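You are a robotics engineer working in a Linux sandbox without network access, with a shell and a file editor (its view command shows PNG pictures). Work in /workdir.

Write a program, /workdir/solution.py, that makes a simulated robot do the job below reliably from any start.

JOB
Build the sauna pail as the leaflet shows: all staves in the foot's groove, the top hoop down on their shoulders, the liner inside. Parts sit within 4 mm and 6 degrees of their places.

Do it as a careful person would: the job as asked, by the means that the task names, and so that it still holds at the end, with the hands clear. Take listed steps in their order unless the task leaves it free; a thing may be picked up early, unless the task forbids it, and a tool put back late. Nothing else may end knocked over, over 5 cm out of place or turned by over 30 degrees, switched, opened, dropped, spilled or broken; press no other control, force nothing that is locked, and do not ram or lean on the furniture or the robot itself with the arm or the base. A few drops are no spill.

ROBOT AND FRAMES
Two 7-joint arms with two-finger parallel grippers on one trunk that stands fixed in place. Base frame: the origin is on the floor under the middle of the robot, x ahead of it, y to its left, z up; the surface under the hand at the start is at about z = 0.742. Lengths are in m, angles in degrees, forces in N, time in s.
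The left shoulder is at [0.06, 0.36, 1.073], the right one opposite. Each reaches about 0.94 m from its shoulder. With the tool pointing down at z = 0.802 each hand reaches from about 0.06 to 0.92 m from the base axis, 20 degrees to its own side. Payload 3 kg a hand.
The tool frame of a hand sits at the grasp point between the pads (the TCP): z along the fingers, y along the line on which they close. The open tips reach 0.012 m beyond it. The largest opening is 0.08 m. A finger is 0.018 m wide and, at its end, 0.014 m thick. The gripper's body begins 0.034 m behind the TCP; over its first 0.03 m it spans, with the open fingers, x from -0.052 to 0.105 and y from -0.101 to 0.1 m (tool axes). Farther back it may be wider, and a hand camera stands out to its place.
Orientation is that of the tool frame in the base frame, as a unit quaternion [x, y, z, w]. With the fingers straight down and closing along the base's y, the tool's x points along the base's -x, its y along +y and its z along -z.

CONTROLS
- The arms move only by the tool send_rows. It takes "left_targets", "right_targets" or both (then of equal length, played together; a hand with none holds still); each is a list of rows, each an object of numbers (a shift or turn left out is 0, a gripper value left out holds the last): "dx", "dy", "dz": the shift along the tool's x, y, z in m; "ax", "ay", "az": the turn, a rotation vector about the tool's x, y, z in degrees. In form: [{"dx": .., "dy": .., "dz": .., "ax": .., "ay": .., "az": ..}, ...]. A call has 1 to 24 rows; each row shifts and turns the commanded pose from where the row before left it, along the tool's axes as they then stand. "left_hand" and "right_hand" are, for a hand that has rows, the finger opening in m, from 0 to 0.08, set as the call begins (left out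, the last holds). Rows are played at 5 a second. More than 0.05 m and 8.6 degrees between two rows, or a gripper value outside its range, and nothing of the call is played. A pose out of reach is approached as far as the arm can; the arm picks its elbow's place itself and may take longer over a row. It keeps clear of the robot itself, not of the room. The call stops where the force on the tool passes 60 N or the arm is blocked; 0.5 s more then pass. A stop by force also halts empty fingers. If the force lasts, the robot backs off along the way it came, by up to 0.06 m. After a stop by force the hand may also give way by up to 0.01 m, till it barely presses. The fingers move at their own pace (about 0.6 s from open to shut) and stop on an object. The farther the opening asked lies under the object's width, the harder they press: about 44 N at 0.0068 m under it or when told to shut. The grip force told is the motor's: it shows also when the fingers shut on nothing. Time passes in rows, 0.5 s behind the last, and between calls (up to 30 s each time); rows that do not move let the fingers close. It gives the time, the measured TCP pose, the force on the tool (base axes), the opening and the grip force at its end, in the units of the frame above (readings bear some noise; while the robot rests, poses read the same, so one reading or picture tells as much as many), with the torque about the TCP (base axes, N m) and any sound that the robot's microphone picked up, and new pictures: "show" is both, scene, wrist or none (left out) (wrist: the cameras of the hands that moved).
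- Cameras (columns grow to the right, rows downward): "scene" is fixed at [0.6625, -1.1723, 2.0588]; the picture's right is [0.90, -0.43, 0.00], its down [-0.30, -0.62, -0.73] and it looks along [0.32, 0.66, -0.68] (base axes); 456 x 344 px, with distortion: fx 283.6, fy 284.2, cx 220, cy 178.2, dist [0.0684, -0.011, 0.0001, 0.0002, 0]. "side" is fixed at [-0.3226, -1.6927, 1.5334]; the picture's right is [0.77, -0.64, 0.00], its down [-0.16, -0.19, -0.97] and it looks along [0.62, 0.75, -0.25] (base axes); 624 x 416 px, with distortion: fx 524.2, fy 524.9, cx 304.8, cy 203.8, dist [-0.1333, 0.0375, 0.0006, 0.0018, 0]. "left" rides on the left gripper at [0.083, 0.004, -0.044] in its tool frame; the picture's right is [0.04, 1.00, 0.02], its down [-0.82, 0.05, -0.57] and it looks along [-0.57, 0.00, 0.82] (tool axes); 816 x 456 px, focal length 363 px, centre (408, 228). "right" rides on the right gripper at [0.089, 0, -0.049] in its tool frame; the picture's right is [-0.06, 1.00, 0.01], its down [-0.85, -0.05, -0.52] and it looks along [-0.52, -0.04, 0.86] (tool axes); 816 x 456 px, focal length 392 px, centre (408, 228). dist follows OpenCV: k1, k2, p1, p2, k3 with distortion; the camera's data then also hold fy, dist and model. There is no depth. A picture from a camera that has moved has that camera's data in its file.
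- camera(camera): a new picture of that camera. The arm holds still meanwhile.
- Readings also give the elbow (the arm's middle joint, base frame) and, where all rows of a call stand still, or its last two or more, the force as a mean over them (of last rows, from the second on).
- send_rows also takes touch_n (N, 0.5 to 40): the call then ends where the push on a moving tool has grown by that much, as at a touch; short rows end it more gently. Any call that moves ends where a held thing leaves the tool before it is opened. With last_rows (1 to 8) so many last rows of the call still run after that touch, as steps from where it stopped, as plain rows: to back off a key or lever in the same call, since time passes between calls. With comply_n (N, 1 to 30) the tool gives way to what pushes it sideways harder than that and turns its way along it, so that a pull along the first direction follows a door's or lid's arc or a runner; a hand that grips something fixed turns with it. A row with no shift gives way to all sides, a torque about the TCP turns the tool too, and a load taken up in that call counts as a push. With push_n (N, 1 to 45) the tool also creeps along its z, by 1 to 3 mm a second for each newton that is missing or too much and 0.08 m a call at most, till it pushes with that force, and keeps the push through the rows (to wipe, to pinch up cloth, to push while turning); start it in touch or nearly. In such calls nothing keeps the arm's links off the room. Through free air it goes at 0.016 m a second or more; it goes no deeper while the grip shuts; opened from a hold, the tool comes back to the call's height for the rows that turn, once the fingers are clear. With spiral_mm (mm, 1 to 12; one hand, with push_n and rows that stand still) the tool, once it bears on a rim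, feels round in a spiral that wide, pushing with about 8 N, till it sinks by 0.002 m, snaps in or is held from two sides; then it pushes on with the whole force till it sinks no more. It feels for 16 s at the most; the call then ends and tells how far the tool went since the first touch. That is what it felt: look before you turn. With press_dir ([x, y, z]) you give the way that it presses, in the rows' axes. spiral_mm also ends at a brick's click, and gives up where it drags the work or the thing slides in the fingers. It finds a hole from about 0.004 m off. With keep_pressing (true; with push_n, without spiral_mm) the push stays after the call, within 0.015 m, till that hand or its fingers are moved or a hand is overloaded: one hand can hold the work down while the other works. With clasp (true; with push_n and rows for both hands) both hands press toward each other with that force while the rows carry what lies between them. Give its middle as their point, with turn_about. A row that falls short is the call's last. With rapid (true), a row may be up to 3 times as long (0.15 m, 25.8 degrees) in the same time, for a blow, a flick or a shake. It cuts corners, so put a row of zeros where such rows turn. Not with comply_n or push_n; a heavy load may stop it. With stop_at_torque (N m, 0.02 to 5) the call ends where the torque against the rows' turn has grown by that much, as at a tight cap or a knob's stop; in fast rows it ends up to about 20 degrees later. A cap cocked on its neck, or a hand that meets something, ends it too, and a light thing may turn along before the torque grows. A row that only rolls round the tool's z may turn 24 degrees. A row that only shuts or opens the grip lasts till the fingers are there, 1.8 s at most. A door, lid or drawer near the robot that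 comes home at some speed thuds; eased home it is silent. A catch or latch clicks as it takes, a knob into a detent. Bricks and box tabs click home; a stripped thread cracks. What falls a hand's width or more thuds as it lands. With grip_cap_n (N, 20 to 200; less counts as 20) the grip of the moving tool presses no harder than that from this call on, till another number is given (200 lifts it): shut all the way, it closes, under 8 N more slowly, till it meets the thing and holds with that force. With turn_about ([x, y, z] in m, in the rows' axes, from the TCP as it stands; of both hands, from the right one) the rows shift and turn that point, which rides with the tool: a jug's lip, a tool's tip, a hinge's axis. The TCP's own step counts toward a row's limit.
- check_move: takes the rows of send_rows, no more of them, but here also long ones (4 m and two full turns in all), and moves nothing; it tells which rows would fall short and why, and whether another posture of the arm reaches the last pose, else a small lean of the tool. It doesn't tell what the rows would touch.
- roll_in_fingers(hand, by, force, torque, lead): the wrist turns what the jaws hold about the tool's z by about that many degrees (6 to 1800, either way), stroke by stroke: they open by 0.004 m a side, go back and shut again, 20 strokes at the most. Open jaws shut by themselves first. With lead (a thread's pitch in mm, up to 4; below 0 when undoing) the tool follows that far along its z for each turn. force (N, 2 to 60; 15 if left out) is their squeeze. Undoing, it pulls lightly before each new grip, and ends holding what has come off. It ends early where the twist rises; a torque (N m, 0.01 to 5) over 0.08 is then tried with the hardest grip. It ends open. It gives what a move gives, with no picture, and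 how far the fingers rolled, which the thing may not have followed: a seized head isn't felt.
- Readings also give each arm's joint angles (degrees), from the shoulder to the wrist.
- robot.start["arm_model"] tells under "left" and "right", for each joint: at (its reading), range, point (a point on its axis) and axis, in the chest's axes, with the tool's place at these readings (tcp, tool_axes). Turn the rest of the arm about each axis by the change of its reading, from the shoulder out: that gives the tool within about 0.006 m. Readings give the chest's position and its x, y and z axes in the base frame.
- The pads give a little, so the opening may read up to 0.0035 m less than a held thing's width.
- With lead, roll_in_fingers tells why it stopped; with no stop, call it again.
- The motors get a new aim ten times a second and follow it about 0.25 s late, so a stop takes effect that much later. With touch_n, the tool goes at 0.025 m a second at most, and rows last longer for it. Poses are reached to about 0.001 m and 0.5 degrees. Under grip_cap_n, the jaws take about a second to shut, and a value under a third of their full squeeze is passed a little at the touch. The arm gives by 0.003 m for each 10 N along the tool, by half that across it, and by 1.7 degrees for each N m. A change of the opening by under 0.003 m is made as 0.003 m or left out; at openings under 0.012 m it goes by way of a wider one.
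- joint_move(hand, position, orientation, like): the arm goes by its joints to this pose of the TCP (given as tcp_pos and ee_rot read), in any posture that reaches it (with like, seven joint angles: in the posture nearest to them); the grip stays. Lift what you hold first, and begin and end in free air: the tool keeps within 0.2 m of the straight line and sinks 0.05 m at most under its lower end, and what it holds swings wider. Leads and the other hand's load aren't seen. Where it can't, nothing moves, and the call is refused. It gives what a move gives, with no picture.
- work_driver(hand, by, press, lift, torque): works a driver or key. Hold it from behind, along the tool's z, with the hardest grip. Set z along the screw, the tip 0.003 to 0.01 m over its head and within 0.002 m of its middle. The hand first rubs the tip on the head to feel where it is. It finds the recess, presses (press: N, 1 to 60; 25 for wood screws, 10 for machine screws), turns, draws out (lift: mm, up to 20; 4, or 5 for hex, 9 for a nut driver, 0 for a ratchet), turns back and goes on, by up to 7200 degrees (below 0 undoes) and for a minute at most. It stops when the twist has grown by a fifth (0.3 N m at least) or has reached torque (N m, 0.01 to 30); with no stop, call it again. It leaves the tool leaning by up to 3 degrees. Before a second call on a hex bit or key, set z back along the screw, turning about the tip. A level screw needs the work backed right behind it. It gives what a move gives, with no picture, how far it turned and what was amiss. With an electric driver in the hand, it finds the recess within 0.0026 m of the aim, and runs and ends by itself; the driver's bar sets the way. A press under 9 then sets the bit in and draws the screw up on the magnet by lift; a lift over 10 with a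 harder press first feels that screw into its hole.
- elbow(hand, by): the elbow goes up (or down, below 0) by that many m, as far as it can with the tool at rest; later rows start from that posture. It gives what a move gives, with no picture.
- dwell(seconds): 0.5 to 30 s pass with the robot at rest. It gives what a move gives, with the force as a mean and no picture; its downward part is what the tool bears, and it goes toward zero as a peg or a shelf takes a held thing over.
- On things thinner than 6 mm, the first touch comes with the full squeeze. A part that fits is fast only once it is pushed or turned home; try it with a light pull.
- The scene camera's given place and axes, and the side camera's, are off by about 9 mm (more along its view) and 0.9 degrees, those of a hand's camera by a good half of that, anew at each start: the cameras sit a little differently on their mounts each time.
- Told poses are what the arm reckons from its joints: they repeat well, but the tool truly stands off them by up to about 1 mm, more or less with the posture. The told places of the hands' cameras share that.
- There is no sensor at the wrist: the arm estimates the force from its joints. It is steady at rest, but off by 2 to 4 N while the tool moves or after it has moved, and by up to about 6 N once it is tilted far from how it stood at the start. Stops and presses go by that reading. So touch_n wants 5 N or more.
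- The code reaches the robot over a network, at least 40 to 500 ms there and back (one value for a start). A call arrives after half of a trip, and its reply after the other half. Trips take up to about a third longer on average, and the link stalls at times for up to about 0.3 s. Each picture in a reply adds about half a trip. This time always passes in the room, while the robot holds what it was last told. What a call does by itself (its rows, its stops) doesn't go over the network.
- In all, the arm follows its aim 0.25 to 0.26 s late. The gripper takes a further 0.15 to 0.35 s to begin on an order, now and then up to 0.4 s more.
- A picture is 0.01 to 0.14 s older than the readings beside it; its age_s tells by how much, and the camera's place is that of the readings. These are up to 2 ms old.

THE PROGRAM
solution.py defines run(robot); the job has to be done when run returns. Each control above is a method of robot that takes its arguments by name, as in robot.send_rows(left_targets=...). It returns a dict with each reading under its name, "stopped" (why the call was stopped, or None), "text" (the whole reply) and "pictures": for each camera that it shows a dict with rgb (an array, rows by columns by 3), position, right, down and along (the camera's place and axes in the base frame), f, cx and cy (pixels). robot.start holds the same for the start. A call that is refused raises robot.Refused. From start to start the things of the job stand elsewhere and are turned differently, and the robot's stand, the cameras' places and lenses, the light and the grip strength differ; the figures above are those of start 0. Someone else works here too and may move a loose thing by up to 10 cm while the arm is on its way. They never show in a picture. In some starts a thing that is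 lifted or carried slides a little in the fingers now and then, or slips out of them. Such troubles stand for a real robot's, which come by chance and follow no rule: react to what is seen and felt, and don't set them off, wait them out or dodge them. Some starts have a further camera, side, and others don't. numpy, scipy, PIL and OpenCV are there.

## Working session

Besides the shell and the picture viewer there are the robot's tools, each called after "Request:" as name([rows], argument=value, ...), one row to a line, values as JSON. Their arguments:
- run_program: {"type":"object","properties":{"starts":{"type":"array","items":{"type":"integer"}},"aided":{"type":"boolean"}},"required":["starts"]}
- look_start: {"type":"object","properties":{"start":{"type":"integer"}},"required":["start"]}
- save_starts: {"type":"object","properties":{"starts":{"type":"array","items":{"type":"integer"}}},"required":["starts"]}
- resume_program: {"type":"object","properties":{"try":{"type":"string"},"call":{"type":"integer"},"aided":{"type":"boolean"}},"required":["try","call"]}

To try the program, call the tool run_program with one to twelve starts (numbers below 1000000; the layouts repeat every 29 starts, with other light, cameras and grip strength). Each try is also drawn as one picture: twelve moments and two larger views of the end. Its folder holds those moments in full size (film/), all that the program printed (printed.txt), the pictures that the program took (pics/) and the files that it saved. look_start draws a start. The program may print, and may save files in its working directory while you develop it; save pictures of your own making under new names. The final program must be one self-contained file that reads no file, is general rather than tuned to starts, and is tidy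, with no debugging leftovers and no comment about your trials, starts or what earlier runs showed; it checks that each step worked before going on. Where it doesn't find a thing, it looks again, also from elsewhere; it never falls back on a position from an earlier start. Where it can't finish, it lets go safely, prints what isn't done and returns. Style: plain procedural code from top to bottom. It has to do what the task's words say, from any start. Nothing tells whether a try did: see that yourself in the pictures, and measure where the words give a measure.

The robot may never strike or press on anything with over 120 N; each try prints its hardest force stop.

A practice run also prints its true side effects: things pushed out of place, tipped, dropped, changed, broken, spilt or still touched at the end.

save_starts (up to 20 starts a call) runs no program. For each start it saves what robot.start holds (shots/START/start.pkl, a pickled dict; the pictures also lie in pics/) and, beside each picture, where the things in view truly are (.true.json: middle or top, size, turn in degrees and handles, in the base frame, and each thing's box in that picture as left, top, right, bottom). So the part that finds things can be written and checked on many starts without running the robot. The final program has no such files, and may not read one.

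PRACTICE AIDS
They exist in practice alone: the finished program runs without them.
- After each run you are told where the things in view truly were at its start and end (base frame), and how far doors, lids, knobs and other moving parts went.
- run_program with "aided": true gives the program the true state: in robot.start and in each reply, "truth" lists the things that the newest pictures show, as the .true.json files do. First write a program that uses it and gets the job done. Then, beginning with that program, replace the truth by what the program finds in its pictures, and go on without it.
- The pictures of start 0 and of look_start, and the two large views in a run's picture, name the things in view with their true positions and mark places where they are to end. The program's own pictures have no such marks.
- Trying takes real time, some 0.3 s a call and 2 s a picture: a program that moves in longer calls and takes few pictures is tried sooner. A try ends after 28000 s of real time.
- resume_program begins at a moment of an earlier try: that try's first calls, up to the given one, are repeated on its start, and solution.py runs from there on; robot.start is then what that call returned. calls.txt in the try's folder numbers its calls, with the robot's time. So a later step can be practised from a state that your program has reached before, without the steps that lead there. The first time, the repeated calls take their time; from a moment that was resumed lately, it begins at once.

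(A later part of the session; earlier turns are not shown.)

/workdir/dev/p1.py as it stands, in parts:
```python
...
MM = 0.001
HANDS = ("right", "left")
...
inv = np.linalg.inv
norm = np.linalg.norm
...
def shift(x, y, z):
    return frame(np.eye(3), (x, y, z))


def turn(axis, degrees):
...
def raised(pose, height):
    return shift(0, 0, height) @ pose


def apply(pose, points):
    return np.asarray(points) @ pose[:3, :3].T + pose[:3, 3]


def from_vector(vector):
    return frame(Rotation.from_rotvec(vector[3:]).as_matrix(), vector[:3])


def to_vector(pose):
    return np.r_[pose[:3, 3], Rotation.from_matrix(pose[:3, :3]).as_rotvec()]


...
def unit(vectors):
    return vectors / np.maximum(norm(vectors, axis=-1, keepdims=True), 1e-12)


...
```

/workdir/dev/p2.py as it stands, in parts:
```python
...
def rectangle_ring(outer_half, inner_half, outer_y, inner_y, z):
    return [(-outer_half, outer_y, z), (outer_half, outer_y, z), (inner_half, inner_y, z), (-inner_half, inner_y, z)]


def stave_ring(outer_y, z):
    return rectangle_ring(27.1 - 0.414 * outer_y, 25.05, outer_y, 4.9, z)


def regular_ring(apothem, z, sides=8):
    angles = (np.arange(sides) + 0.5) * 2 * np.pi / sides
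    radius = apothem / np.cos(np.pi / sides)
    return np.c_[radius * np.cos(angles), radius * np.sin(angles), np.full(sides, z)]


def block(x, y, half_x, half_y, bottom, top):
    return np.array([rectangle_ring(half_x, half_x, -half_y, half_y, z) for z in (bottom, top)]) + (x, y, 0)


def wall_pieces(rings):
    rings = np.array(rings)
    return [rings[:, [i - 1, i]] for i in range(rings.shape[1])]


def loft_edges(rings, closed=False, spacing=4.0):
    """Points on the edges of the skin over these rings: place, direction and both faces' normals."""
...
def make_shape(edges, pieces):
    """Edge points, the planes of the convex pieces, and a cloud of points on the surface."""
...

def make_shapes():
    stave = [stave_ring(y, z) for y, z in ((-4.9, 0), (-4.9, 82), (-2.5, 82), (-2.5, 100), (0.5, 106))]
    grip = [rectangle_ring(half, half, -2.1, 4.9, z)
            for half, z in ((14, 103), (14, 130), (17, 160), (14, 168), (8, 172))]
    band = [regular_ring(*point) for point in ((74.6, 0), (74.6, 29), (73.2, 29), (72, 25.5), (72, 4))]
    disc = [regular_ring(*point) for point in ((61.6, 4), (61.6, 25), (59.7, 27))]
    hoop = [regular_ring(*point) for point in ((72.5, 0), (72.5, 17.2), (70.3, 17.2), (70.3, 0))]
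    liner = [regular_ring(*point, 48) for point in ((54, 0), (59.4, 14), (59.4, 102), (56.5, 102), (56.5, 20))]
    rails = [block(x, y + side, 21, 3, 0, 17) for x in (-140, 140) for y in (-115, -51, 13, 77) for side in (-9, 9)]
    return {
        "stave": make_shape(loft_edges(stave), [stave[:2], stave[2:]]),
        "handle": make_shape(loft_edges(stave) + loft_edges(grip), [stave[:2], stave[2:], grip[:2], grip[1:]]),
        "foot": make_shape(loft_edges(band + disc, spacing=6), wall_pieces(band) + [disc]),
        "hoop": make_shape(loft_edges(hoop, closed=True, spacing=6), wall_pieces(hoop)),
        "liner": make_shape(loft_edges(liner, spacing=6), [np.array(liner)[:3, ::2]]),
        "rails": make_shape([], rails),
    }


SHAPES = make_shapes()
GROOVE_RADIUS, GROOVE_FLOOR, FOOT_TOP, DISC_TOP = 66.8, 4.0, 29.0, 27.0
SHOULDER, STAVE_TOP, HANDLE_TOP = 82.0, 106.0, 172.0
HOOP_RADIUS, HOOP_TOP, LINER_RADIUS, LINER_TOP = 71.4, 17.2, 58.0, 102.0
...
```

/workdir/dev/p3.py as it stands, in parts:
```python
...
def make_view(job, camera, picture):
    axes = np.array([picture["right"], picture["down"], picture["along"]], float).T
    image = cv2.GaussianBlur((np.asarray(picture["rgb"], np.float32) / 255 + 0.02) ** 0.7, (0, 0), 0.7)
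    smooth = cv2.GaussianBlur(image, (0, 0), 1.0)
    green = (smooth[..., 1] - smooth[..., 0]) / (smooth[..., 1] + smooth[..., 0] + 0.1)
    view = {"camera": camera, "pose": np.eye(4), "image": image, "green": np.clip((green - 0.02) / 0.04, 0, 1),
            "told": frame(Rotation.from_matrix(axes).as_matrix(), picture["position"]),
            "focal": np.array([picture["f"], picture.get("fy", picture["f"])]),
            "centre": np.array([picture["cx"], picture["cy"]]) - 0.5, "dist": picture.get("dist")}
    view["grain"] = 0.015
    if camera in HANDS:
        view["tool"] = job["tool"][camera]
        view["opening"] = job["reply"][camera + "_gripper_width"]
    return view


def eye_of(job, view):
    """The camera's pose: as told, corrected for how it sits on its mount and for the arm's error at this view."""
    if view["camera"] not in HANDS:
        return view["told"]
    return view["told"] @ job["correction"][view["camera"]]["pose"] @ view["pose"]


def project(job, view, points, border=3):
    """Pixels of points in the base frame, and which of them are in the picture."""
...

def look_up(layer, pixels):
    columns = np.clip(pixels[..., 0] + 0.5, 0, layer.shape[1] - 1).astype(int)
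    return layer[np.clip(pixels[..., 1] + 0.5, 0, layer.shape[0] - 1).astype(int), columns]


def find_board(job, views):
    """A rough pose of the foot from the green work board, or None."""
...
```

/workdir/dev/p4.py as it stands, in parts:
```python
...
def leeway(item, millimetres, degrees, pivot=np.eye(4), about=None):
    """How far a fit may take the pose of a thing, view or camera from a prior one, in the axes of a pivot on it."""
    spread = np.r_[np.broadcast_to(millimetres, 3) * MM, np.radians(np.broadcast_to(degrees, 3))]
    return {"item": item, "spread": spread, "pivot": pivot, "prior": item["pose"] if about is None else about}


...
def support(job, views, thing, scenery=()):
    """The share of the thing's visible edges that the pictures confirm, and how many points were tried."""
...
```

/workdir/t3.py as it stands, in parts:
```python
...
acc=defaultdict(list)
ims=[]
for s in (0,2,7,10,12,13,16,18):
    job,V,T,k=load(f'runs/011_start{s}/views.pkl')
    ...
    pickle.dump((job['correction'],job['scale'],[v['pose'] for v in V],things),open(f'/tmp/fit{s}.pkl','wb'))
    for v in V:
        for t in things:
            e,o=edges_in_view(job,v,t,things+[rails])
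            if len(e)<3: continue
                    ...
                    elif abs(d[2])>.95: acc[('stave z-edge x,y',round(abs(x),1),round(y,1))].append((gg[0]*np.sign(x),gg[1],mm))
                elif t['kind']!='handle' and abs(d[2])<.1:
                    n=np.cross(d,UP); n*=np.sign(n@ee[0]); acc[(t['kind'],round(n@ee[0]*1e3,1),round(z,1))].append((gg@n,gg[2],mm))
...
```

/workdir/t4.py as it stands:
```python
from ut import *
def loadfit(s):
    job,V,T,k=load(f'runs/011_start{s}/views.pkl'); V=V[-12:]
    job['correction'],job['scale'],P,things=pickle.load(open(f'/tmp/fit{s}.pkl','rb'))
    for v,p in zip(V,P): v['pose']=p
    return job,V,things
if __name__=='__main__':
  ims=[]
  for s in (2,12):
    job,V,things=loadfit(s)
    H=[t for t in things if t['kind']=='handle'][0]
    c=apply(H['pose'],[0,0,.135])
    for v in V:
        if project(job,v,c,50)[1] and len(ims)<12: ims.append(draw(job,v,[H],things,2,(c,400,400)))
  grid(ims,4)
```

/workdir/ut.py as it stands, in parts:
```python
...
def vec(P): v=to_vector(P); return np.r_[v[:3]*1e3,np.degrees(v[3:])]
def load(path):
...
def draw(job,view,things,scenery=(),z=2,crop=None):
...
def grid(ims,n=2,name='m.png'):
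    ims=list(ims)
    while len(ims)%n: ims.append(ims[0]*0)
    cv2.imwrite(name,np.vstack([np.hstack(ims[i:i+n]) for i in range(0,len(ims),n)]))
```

View /workdir/m.png

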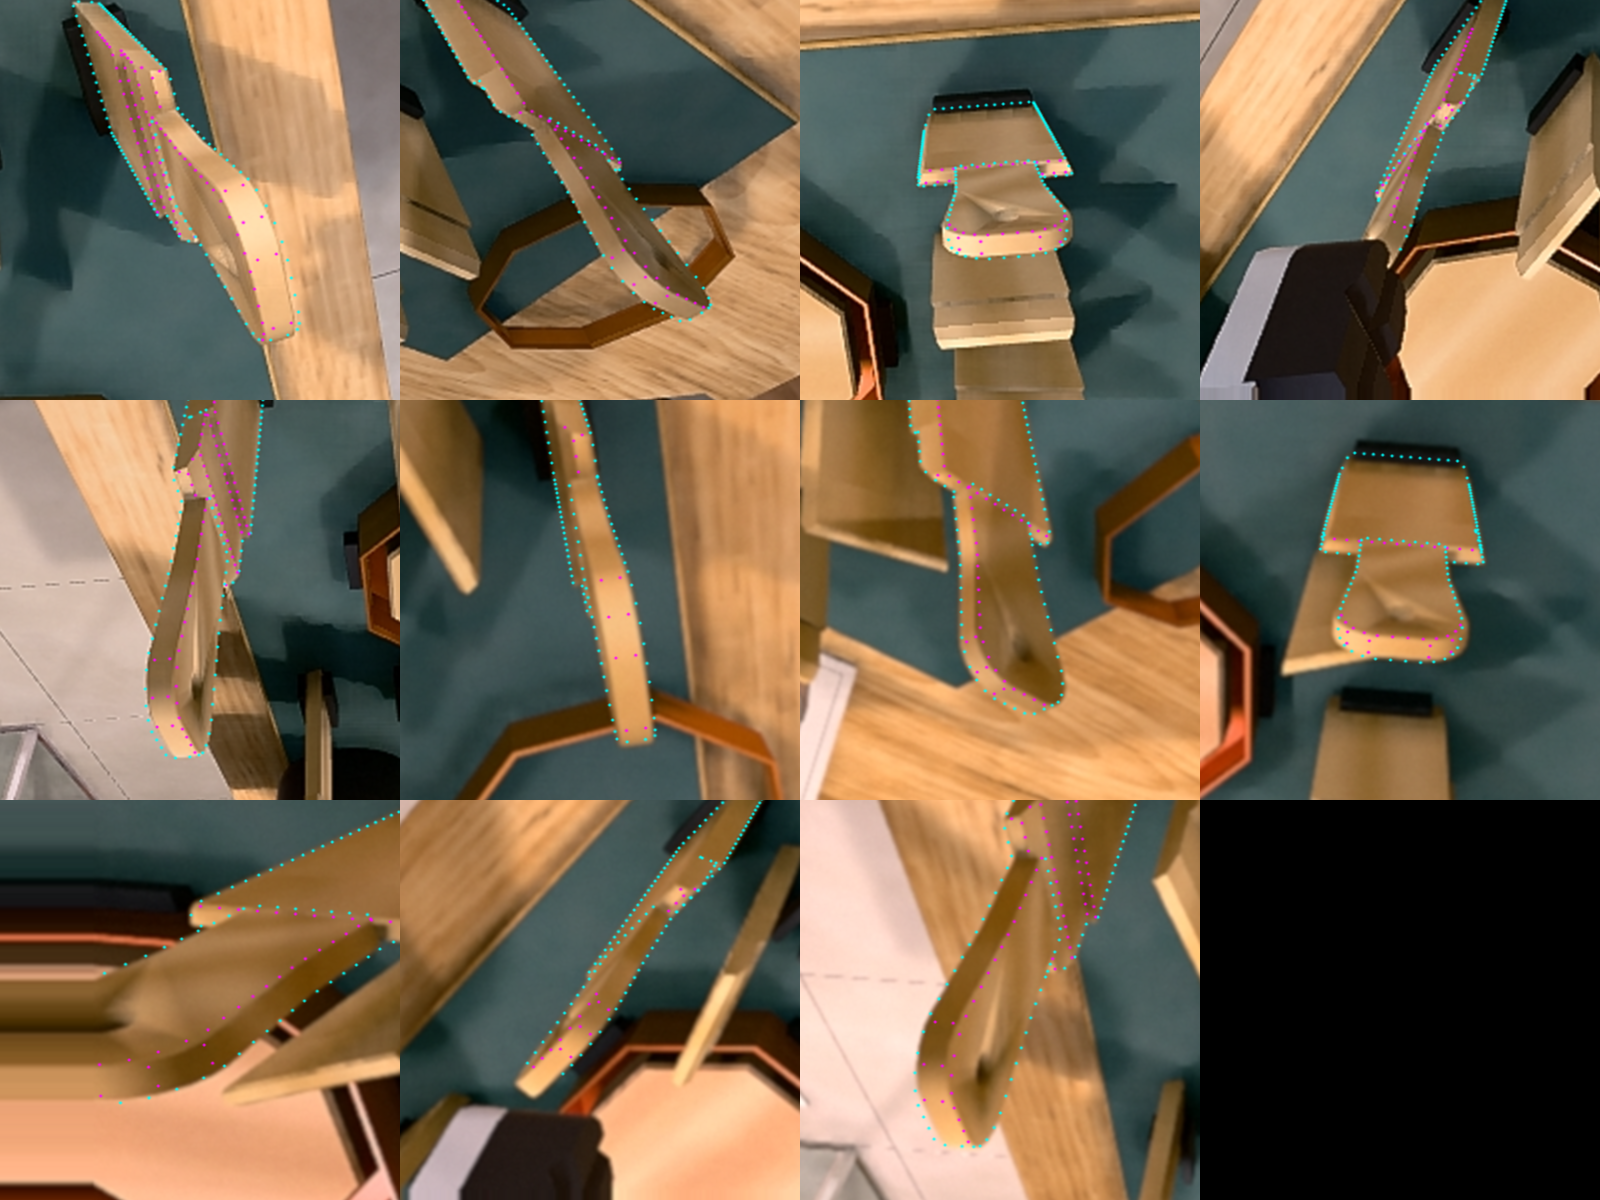

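```bash
cd /workdir && python3 - <<'E'
s=open('dev/p2.py').read()
a=s.index('def stave_ring'); b=s.index('def regular_ring')
s=s[:a]+'''def stave_ring(outer_y, inner_y, z):
    return rectangle_ring(27.15 - 0.414 * outer_y, 27.15 - 0.414 * inner_y, outer_y, inner_y, z)


'''+s[b:]
a=s.index('def make_shapes'); b=s.index('SHAPES = make_shapes')
s=s[:a]+'''def make_shapes():
    stave = [stave_ring(*ring) for ring in ((-4.9, 4.9, 1.2), (-4.9, 4.9, 82.8), (-2.5, 4.9, 82.8),
                                            (-2.5, 4.9, 100), (0.4, 4.6, 105.8))]
    grip = [rectangle_ring(half, half, -2.5, 3.2, z)
            for half, z in ((14, 103), (14, 125), (18, 158), (16, 167), (9, 171.5))]
    band = [regular_ring(*point) for point in ((74.6, 0), (74.6, 29), (73, 29), (72, 27), (72, 4))]
    disc = [regular_ring(*point) for point in ((61.6, 4), (61.6, 24.7), (59.7, 27))]
    hoop = [regular_ring(*point) for point in ((72.4, 0), (72.4, 17.2), (70.4, 17.2), (70.4, 0))]
    liner = [regular_ring(*point, 48) for point in ((52, 0), (59.4, 22), (59.4, 102), (56.5, 102), (56.5, 22))]
    rails = [block(x, y + side, 21, 3, 0, 17) for x in (-140, 140) for y in (-115, -51, 13, 77) for side in (-9, 9)]
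    return {
        "stave": make_shape(loft_edges(stave), [stave[:2], stave[2:]]),
        "handle": make_shape(loft_edges(stave) + loft_edges(grip), [stave[:2], stave[2:], grip[:2], grip[1:]]),
        "foot": make_shape(loft_edges(band + disc, spacing=6), wall_pieces(band) + [disc]),
        "hoop": make_shape(loft_edges(hoop, closed=True, spacing=6), wall_pieces(hoop)),
        "liner": make_shape(loft_edges(liner, spacing=6), [np.array(liner)[:3, ::2]]),
        "rails": make_shape(sum((loft_edges(r) for r in rails),[]), rails),
    }


'''+s[b:]
s=s.replace('82.0, 106.0','83.0, 106.0')
open('dev/p2.py','w').write(s)
s=open('t3.py').read()
s=s.replace("(0,2,7,10,12,13,16,18)","(0,2,10,16,18)").replace("        for t in things:\n            e,o","        for t in things+[rails]:\n            e,o")
s=s.replace("    for v in V:\n","    fit(job,V,[rails],[leeway(rails,(1,1,.1),(.01,.01,1))],(4,3,2),things)\n    for v in V:\n")
s=s.replace("                elif t['kind']!='handle'","""                elif t['kind']=='handle':
                    if z>107 and abs(d[2])>.5: acc[('handle y,z',round(y,1),z//8*8+4)].append((gg[0]*np.sign(x),gg[1],mm))
                    elif z>107 and abs(d[0])>.9: acc[('handle top y,z',round(y,1),round(z))].append((gg[1],gg[2],mm))
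                elif t['kind']=='rails':
                    yy=(y+115+32)%64-32; xx=abs(x)-140
                    if abs(d[0])>.9: acc[('rail x-edge y,z',round(abs(yy),1),round(z,1))].append((gg[1]*np.sign(yy),gg[2],mm))
                    elif abs(d[2])>.95: acc[('rail z-edge x,y',round(xx,1),round(abs(yy),1))].append((gg[0]*np.sign(x),gg[1]*np.sign(yy),mm))
                elif t['kind']=='liner' and abs(d[2])>.5:
                    n=unit(ee[0]*[1,1,0]); acc[('liner side',0,z//10*10+5)].append((gg@n,0,mm))
                elif t['kind']!='handle'""")
open('t3.py','w').write(s)
E
python3 t3.py; cat > t5.py <<'E'
from t4 import *
ims=[]
for s in (2,18):
    job,V,things=loadfit(s)
    H=[t for t in things if t['kind']=='liner'][0]
    c=apply(H['pose'],[0,0,.04])
    for v in V:
        if project(job,v,c,50)[1] and len(ims)<6: v['rgb']=(255*(v['rgb']/255)**.5).astype(np.uint8); ims.append(draw(job,v,[H],things,2,(c,500,450)))
grid(ims,3)
E
python3 t5.py
```

```text
0 k 1.0 0.998 [array([ 1.12, -2.15,  5.67,  0.91, -0.6 , -0.09]), array([ 4.65,  0.57, -3.61, -0.03,  0.54, -0.28])] [0.7  0.83 0.83 0.86 0.78 0.77 0.84 0.78 0.72 0.67 0.72]
    [-0.68  0.14 -0.06] [0.38 0.39 0.24]
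2 k 1.031 1.031 [array([ 2.69, -5.58,  4.45, -0.2 , -0.01,  0.19]), array([ 1.67,  2.6 ,  4.76, -0.51,  0.01,  0.26])] [0.75 0.86 0.91 0.89 0.86 0.89 0.91 0.9  0.86 0.76 0.8 ]
    [-0.04  0.34  0.19] [0.3  0.41 0.15]
10 k 1.008 1.008 [array([ 1.5 , -2.48, -5.  , -0.43, -0.36,  0.77]), array([ 2.09, -1.33,  0.  , -0.02,  0.33, -0.15])] [0.76 0.86 0.86 0.81 0.86 0.86 0.86 0.84 0.82 0.65 0.77]
    [ 0.49 -0.21  0.04] [0.22 0.42 0.23]
16 k 1.014 1.015 [array([-0.71,  5.81, -2.43,  0.22,  0.07, -0.13]), array([ 3.38, -5.4 ,  4.06, -0.17, -0.12, -0.01])] [0.7  0.85 0.87 0.84 0.86 0.85 0.85 0.87 0.81 0.66 0.76]
    [0.18 0.05 0.07] [0.31 0.34 0.12]
18 k 1.015 1.014 [array([ 2.49, -1.41,  2.32,  0.38,  0.36,  0.1 ]), array([-0.64,  3.04, -0.88,  0.03,  0.55,  0.31])] [0.73 0.82 0.89 0.89 0.85 0.82 0.85 0.83 0.76 0.76 0.76]
    [-0.5   0.06  0.05] [0.37 0.39 0.19]
foot [59.7 27. ] 2449 [-0.01  0.06] mad 0.2
foot [61.6  4. ] 447 [-0.44 -1.79] mad 0.47
foot [61.6 24.7] 1865 [-0.03 -0.09] mad 0.17
foot [72.  4.] 586 [-0.46 -0.31] mad 0.22
foot [72. 27.] 2437 [-0.44 -1.15] mad 0.36
foot [73. 29.] 2981 [-0.18  0.09] mad 0.35
foot [74.6  0. ] 1211 [-0.24 -0.46] mad 0.23
foot [74.6 29. ] 3057 [ 0.19 -0.35] mad 0.24
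handle top y,z [ -2.5 172. ] 74 [ 0.44 -0.28] mad 0.31
handle top y,z [  3.2 172. ] 58 [ 0.91 -0.45] mad 0.24
handle y,z [ -2.5 108. ] 50 [0.29 0.58] mad 0.27
handle y,z [ -2.5 116. ] 102 [0.27 0.54] mad 0.3
handle y,z [ -2.5 124. ] 96 [0.12 0.53] mad 0.28
handle y,z [ -2.5 132. ] 87 [-0.16  0.51] mad 0.27
handle y,z [ -2.5 140. ] 81 [0.04 0.5 ] mad 0.24
handle y,z [ -2.5 148. ] 77 [0.2  0.53] mad 0.29
handle y,z [ -2.5 156. ] 35 [0.19 0.48] mad 0.27
handle y,z [ -2.5 164. ] 66 [0.59 0.47] mad 0.33
handle y,z [ -2.5 172. ] 71 [0.21 0.48] mad 0.33
handle y,z [  3.2 108. ] 56 [0.16 0.97] mad 0.31
handle y,z [  3.2 116. ] 111 [0.17 0.96] mad 0.31
handle y,z [  3.2 124. ] 101 [0.02 0.99] mad 0.38
handle y,z [  3.2 132. ] 94 [-0.24  0.94] mad 0.33
handle y,z [  3.2 140. ] 87 [-0.09  0.91] mad 0.32
handle y,z [  3.2 148. ] 79 [0.06 0.92] mad 0.28
handle y,z [  3.2 156. ] 39 [0.16 0.94] mad 0.26
handle y,z [  3.2 164. ] 65 [0.56 0.88] mad 0.38
handle y,z [  3.2 172. ] 75 [-0.13  0.91] mad 0.32
hoop [70.4  0. ] 1100 [-0.1  0.3] mad 0.19
hoop [70.4 17.2] 1852 [0.06 0.4 ] mad 0.36
hoop [72.4  0. ] 908 [-0.09 -0.07] mad 0.14
hoop [72.4 17.2] 2078 [ 0.04 -0.4 ] mad 0.28
liner [52.  0.] 288 [0.21 0.35] mad 0.2
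liner [ 56.5 102. ] 1117 [-0.04  0.07] mad 0.18
liner [59.4 22. ] 115 [-0.38  0.52] mad 1.08
liner [ 59.4 102. ] 1134 [ 0.05 -0.1 ] mad 0.16
liner side [0. 5.] 79 [0.58 0.  ] mad 0.2
liner side [ 0. 15.] 78 [0.43 0.  ] mad 0.47
liner side [ 0. 25.] 22 [-1.05  0.  ] mad 1.2
liner side [ 0. 35.] 44 [-0.68  0.  ] mad 1.46
liner side [ 0. 45.] 71 [-1.75  0.  ] mad 0.4
liner side [ 0. 55.] 44 [-1.54  0.  ] mad 0.42
liner side [ 0. 65.] 93 [-1.33  0.  ] mad 0.3
liner side [ 0. 75.] 48 [-1.04  0.  ] mad 0.34
liner side [ 0. 85.] 93 [-0.77  0.  ] mad 0.4
liner side [ 0. 95.] 86 [-0.31  0.  ] mad 0.37
rail x-edge y,z [6. 0.] 964 [-0.14 -0.85] mad 0.41
rail x-edge y,z [ 6. 17.] 3318 [-0.2  -1.17] mad 0.38
rail x-edge y,z [12.  0.] 2186 [-0.75 -0.49] mad 0.33
rail x-edge y,z [12. 17.] 3229 [-0.65 -1.18] mad 0.44
rail z-edge x,y [-21.   6.] 954 [-0.49 -0.5 ] mad 0.57
rail z-edge x,y [-21.  12.] 1341 [-0.4  -0.33] mad 0.57
rail z-edge x,y [21.  6.] 760 [ 0.49 -0.28] mad 0.53
rail z-edge x,y [21. 12.] 1167 [ 0.34 -0.4 ] mad 0.56
stave x-edge y,z [-4.9  1.2] 1092 [-0.07  0.4 ] mad 0.18
stave x-edge y,z [-4.9 82.8] 2178 [0.02 0.02] mad 0.16
stave x-edge y,z [-2.5 82.8] 1779 [-0.    0.09] mad 0.16
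stave x-edge y,z [ -2.5 100. ] 2554 [-0.02  0.09] mad 0.16
stave x-edge y,z [  0.4 105.8] 3115 [-0.  0.] mad 0.12
stave x-edge y,z [  4.6 105.8] 2972 [ 0.23 -0.64] mad 0.31
stave x-edge y,z [4.9 1.2] 702 [0.02 0.24] mad 0.24
stave x-edge y,z [  4.9 100. ] 24 [ 0.17 -0.11] mad 0.12
stave z-edge x,y [25.1  4.9] 8243 [0.02 0.06] mad 0.16
stave z-edge x,y [25.2  4.8] 340 [-0.04  0.1 ] mad 0.2
stave z-edge x,y [28.2 -2.5] 1633 [-0.    0.01] mad 0.17
stave z-edge x,y [29.2 -4.9] 7970 [ 0.04 -0.09] mad 0.16
```

View /workdir/m.png

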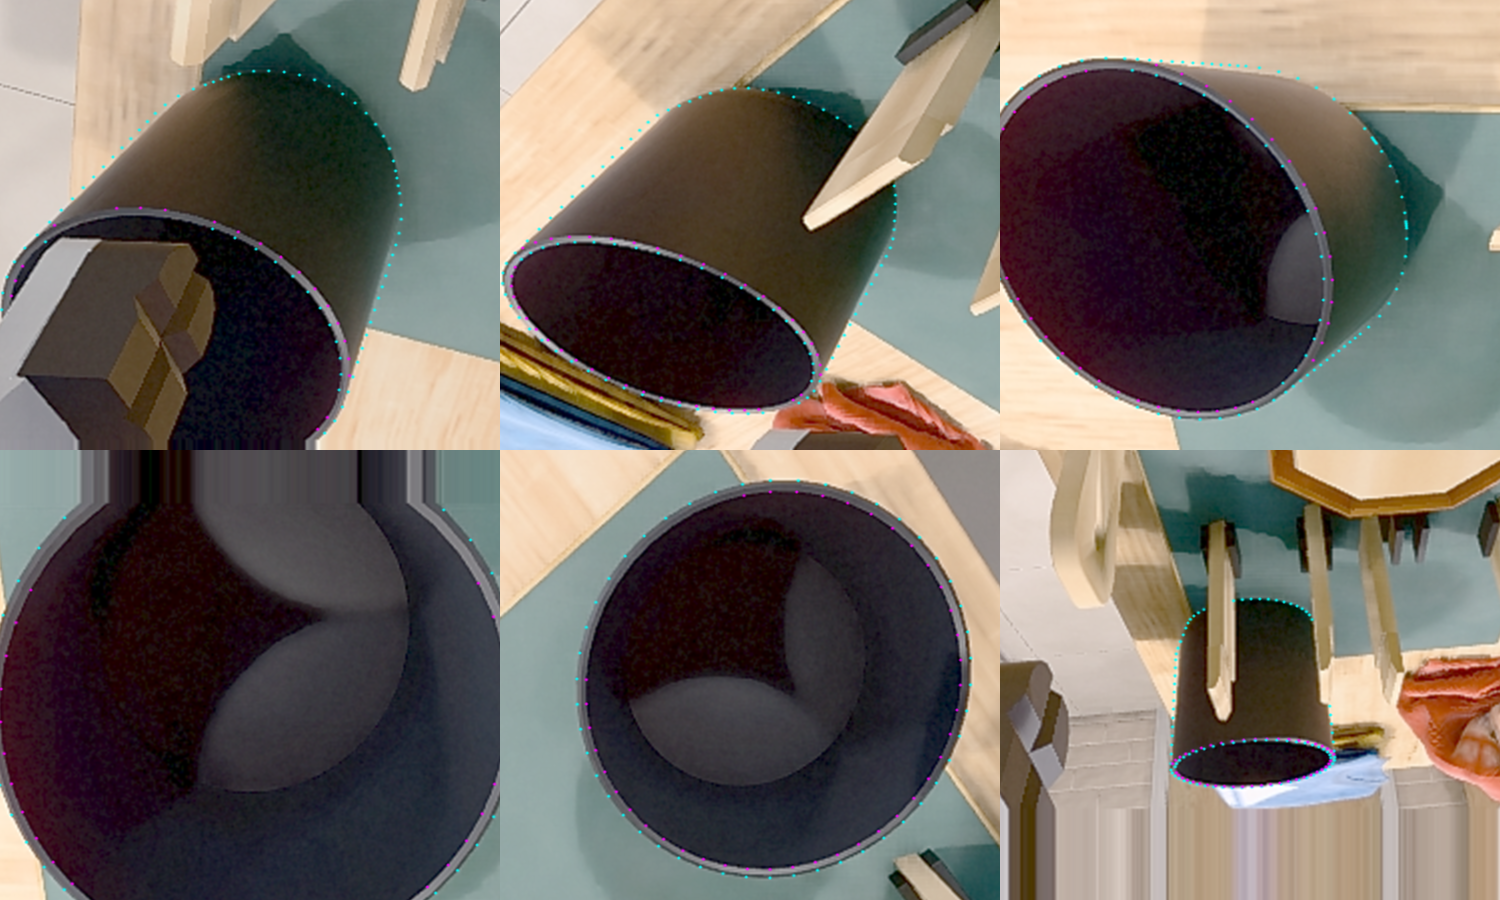

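```bash
cd /workdir && python3 - <<'E'
s=open('dev/p2.py').read()
s=s.replace("((52, 0), (59.4, 22), (59.4, 102), (56.5, 102), (56.5, 22))","((52.3, 0), (56.5, 12), (59.4, 102), (56.5, 102), (54, 12))")
s=s.replace("half, half, -2.5, 3.2, z","half, half, -2.0, 4.1, z").replace("((14, 103), (14, 125), (18, 158), (16, 167), (9, 171.5))","((14.2, 103), (14.2, 128), (18.2, 158), (16.5, 167), (9, 171.3))")
s=s.replace("block(x, y + side, 21, 3, 0, 17)","block(x, y + side, 21.5, 3, 0, 16)").replace("for side in (-9, 9)","for side in (-8.5, 8.5)")
s=s.replace("(-4.9, 4.9, 1.2)","(-4.9, 4.9, 1.5)").replace("(0.4, 4.6, 105.8)","(0.4, 4.8, 105.6)").replace("(73, 29), (72, 27), (72, 4)","(73, 29), (71.8, 26), (71.8, 4)")
open('dev/p2.py','w').write(s)
E
cat > t6.py <<'E'
from ut import *
ims=[]
for s in (0,7,12,13):
    job,V,T,k=load(f'runs/011_start{s}/views.pkl'); V=V[-12:]
    for v in (V[1],V[8]):
        ims+= [cv2.resize(v['rgb'][...,::-1],None,fx=.5,fy=.5),cv2.resize(cv2.cvtColor((v['green']*255).astype(np.uint8),cv2.COLOR_GRAY2BGR),None,fx=.5,fy=.5)]
        g=norm(np.gradient(v['image'],axis=0),axis=2); print(s,np.percentile(g,[25,50,90,99])*100)
grid(ims,4)
E
python3 t6.py
```

```text
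0 [ 0.28  0.63  5.77 22.7 ]
0 [ 0.3   0.71  4.76 17.49]
7 [ 0.31  0.66  5.54 26.96]
7 [ 0.3   0.84  5.04 24.11]
12 [ 0.34  0.72  6.16 24.74]
12 [ 0.33  0.86  4.88 16.79]
13 [ 0.21  0.53  4.81 16.99]
13 [ 0.31  0.76  4.8  21.63]
```

View /workdir/m.png

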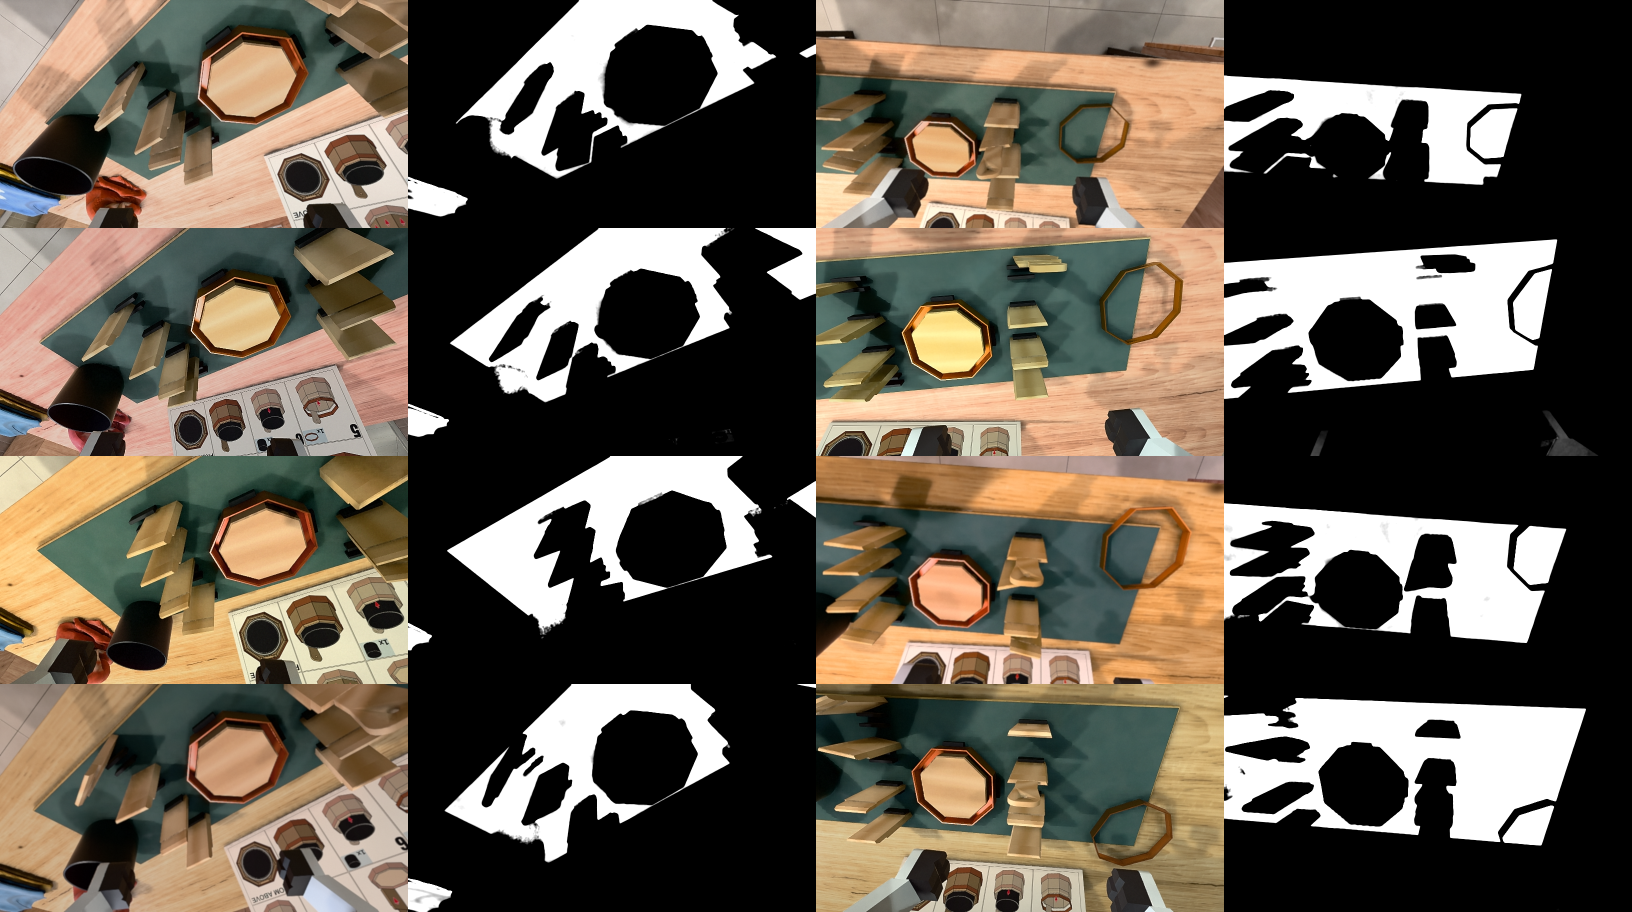

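```bash
cd /workdir && python3 - <<'E'
s=open('dev/p3.py').read()
s=s.replace('''        view["tool"] = job["tool"][camera]
''','''        mount = job["mount"].setdefault(camera, inv(job["tool"][camera]) @ view["told"])
        view["tool"] = view["told"] @ inv(mount)
''')
s=s.replace('''def look_up(layer, pixels):
    columns = np.clip(pixels[..., 0] + 0.5, 0, layer.shape[1] - 1).astype(int)
    return layer[np.clip(pixels[..., 1] + 0.5, 0, layer.shape[0] - 1).astype(int), columns]
''','''def look_up(layer, pixels, *channels):
    columns = np.clip(pixels[..., 0] + 0.5, 0, layer.shape[1] - 1).astype(int)
    return layer[(np.clip(pixels[..., 1] + 0.5, 0, layer.shape[0] - 1).astype(int), columns, *channels)]
''')
open('dev/p3.py','w').write(s)
E
cat > dev/p45.py <<'E'


# ---------------------------------------------------------------- finding things

def edge_distances(view):
    """For eight directions, the distance in pixels to the picture's nearest edge of about that direction."""
    if "distances" not in view:
        dx, dy = (cv2.Sobel(view["image"], -1, *order) * 1250 for order in ((1, 0), (0, 1)))
        thin = cv2.Canny(dx.astype(np.int16), dy.astype(np.int16), 100, 220, L2gradient=True) > 0
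        double = np.arctan2(-2 * (dx * dy).sum(2), (dy * dy - dx * dx).sum(2))
        layers = [cv2.distanceTransform((~thin | (np.cos(double - i * np.pi / 4) < 0.8)).astype(np.uint8), cv2.DIST_L2, 3)
                  for i in range(8)]
        view["distances"] = np.minimum(np.stack(layers, -1) + 0.5, 255).astype(np.uint8)
    return view["distances"]


def some_of(items, count):
    return items[np.random.default_rng(0).permutation(len(items))[:count]]


def placed(poses, points, weight=1.0):
    """The points (or, with weight 0, directions) in each of many poses."""
    return points @ poses[:, :3, :3].transpose(0, 2, 1) + weight * poses[:, None, :3, 3]


def likeness(job, views, kind, poses, tolerance):
    """A quick score from 0 to 1 for many poses of a shape: are there edges near its outline?"""
    edges = some_of(SHAPES[kind]["edges"], 300 if kind == "liner" else 90)
    hits, tried = np.zeros(len(poses)), np.zeros(len(poses))
    for first in range(0, len(poses), 2000):
        batch = poses[first:first + 2000]
        points = placed(batch, job["scale"] * edges[:, 0])
        along, one, other = (placed(batch, edges[:, i], 0.0) for i in (1, 2, 3))
        for view in views:
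            sight = eye_of(job, view)[:3, 3] - points
            outline = np.einsum("ijk,ijk->ij", sight, one) * np.einsum("ijk,ijk->ij", sight, other) < 0
            pixels, inside = project(job, view, points[outline])
            run = project(job, view, points[outline] + MM * along[outline])[0] - pixels
            direction = np.round(np.arctan2(run[:, 1], run[:, 0]) * 8 / np.pi).astype(int) % 8
            miss = look_up(edge_distances(view), pixels, direction) * norm(sight[outline], axis=1) / view["focal"][0]
            owner = first + np.nonzero(outline)[0]
            hits += np.bincount(owner, inside / (1 + (miss / tolerance) ** 2), len(poses))
            tried += np.bincount(owner, inside, len(poses))
    return hits / (tried + 20)


def covers_green(job, views, kind, poses):
    """Those of the poses in which the shape would not stand where the views see the bare board."""
    shape = SHAPES[kind]
    cloud = shape["cloud"][shape["cloud"][:, 2] > 0.05] if kind == "liner" else shape["cloud"]
    inner = shape["middle"] + (some_of(cloud, 16) - shape["middle"]) * (0.8, 0.3, 0.8)
    green = np.zeros(len(poses))
    for view in views if kind != "hoop" else ():
        pixels, inside = project(job, view, placed(poses, job["scale"] * inner))
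        green = green + (inside * look_up(view["green"], pixels)).mean(1)
        keep = green < 0.15 + 0.04 * len(views)
        poses, green = poses[keep], green[keep]
    return poses


def pose_grid(origin, half_x, half_y, pitch, attitudes):
    """Each attitude at each point of a level grid (mm) around the origin."""
    xs, ys = (np.arange(-(half // pitch), half // pitch + 1) * pitch * MM for half in (half_x, half_y))
    places = np.array([origin @ shift(x, y, 0) for x in xs for y in ys], np.float32)
    return (places[:, None] @ np.array(attitudes, np.float32)).reshape(-1, 4, 4)


def best_poses(job, views, kind, poses, tolerance, count):
    """The most likely of the poses, no two of them at the same place."""
    poses = covers_green(job, views, kind, poses)
    scores = likeness(job, views, kind, poses, tolerance)
    middles = placed(poses, SHAPES[kind]["middle"][None])[:, 0]
    best = []
    while len(best) < count and scores.max(initial=0) > 0.2:
        index = scores.argmax()
        best.append(from_vector(to_vector(poses[index].astype(float))))
        DBG.append(scores[index])
        scores[norm(middles - middles[index], axis=1) < 4 * tolerance] = 0
    return best
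DBG=[]

def camera_leeways(job):
    return [leeway(job["correction"][hand], (4, 4, 7), 0.6, about=np.eye(4)) for hand in HANDS]


def find_foot(job, views):
    """Find the foot near its place on the board, and with it the kit's scale and how the cameras sit."""
    attitudes = [raised(turn("z", yaw), z) for yaw in (-3, 0, 3) for z in (-0.01, -0.002, 0.006)]
    poses = pose_grid(job["board"], 60, 60, 5, attitudes)
    start = from_vector(to_vector(poses[likeness(job, views, "foot", poses, 5 * MM).argmax()].astype(float)))
    trials = []
    for scale, reaches in ((1.0, (24, 16, 12, 8, 6, 4, 3, 2)), (0.97, (16, 10, 6, 4, 3, 2)), (1.03, (16, 10, 6, 4, 3, 2))):
        foot = {"kind": "foot", "pose": start}
        job.update(scale=scale, correction={hand: {"pose": np.eye(4)} for hand in HANDS})
        fit(job, views, [foot], camera_leeways(job) + [leeway(foot, 20, (0.02, 0.02, 5))], reaches, scale_spread=0.02)
        trials.append((support(job, views, foot)[0], foot, job["scale"], job["correction"]))
        print('    foot',np.array([trials[-1][0],job['scale']*100]),vec(inv(start)@foot['pose']),[vec(job['correction'][h]['pose']) for h in HANDS])
    quality, foot, job["scale"], job["correction"] = max(trials, key=lambda trial: trial[0])
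    return foot if quality > 0.35 else None
E
cat > t7.py <<'E'
from ut import *
for s in (0,2,7,10,12,13,16,18):
    job,V,T,k=load(f'runs/011_start{s}/views.pkl')
    job['board']=find_board(job,V[:-12]); V=V[-12:]
    F=[t for t in T if t['kind']=='foot'][0]
    t0=time.time(); f=find_foot(job,V)
    print(s,round(k,3),round(job['scale'],3),vec(inv(F['pose'])@f['pose']),round(time.time()-t0,1))
E
python3 t7.py
```

```text
    foot [ 0.67 99.66] [ 0.91 -2.11 -7.34 -0.   -0.    2.62] [array([ 0.39, -2.18,  6.36,  0.97, -0.47, -0.11]), array([ 5.55,  0.81, -2.65,  0.07,  0.42, -0.25])]
    foot [ 0.5 98.5] [ 1.52 -1.2  -4.68  0.   -0.    2.43] [array([ 1.74, -1.02,  7.87,  0.79, -0.59, -0.14]), array([ 3.77, -0.49,  1.76,  0.11, -0.25, -0.14])]
    foot [ 0.56 99.87] [ 0.43 -2.09 -7.58 -0.    0.    2.63] [array([ 0.57, -2.33,  5.65,  0.97, -0.48, -0.09]), array([ 1.19, -0.04,  7.17,  0.46,  0.12, -0.55])]
0 1.0 0.997 [-0.62 -1.08 -0.34 -0.   -0.    0.12] 2.0
    foot [  0.51 100.16] [ -4.11   0.69 -14.64  -0.    -0.     1.86] [array([ 4.35, -5.27, 12.24, -0.17, -0.38,  0.49]), array([-0.96,  0.82,  3.93,  0.64,  0.6 , -0.26])]
    foot [ 0.47 99.  ] [-1.81  1.2  -7.95  0.    0.    1.76] [array([ 5.81, -2.33,  9.42, -0.18, -0.81,  0.65]), array([-1.47, -0.14, -0.16,  0.4 ,  0.63, -0.51])]
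    foot [  0.47 100.44] [-2.62 -0.02 -1.8   0.    0.    2.64] [array([ 5.43,  0.64,  1.28, -0.35, -0.65, -0.49]), array([-2.13,  1.07,  2.34,  0.1 ,  0.27, -0.36])]
2 1.031 1.002 [ 4.05 -0.1   2.36 -0.   -0.    0.36] 2.0
    foot [ 0.65 95.69] [ 0.87 -5.01 -5.33 -0.   -0.    4.22] [array([-4.5 , -3.9 , -0.82,  0.67,  1.  , -0.23]), array([-3.11, -0.56, -7.06, -0.01,  0.23, -0.27])]
    foot [ 0.38 96.03] [ 0.09 -2.02 -0.35 -0.   -0.    1.27] [array([-2.73, -3.02, -0.58,  0.01,  0.64,  0.02]), array([-2.44, -1.48,  0.36,  0.05,  0.09, -0.  ])]
    foot [  0.38 101.73] [-1.88 -0.01 -2.54 -0.    0.    2.83] [array([ 2.12,  0.17,  0.71,  0.34, -0.35, -0.07]), array([ 0.13, -0.37,  3.45,  0.27,  0.04, -0.54])]
7 0.959 0.957 [-0.03  0.76 -1.33 -0.   -0.    0.22] 2.2
    foot [  0.74 100.91] [-2.15  2.52 -0.55  0.   -0.   -0.04] [array([ 1.04, -0.56, -6.21, -0.27, -0.29,  0.78]), array([ 2.61,  0.58, -0.93,  0.13,  0.27, -0.1 ])]
    foot [  0.74 100.88] [-2.16  2.47 -0.53  0.   -0.   -0.02] [array([ 1.02, -0.72, -6.17, -0.29, -0.29,  0.78]), array([ 2.61,  0.45, -0.87,  0.11,  0.27, -0.1 ])]
    foot [  0.74 100.92] [-2.15  2.53 -0.55  0.   -0.   -0.03] [array([ 1.09, -0.5 , -6.26, -0.27, -0.3 ,  0.78]), array([ 2.62,  0.6 , -0.95,  0.13,  0.27, -0.1 ])]
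10 1.008 1.009 [ 0.6   0.46  1.47  0.   -0.    0.48] 2.1
    foot [ 0.33 98.19] [-1.54  0.83 -8.82  0.   -0.    0.  ] [array([ 4.07, -3.67,  2.93, -0.06, -0.71,  0.11]), array([ 1.07, -0.83,  2.56,  0.44, -0.21, -0.05])]
    foot [ 0.34 96.9 ] [-0.1   0.58 -6.29 -0.   -0.    0.3 ] [array([ 0.22, -5.84,  3.15, -0.57, -0.11,  0.06]), array([ 1.81,  0.17, -0.02,  0.45, -0.22,  0.04])]
    foot [  0.32 102.78] [-0.9   0.38 -2.12 -0.    0.   -0.07] [array([-3.92,  0.62, -6.91,  0.19,  0.15,  0.19]), array([ 0.11, -1.39, -4.94, -0.4 ,  0.31, -0.14])]Traceback (most recent call last):
  File "/workdir/t7.py", line 7, in <module>
    print(s,round(k,3),round(job['scale'],3),vec(inv(F['pose'])@f['pose']),round(time.time()-t0,1))
                                                                ~^^^^^^^^
TypeError: 'NoneType' object is not subscriptable
```

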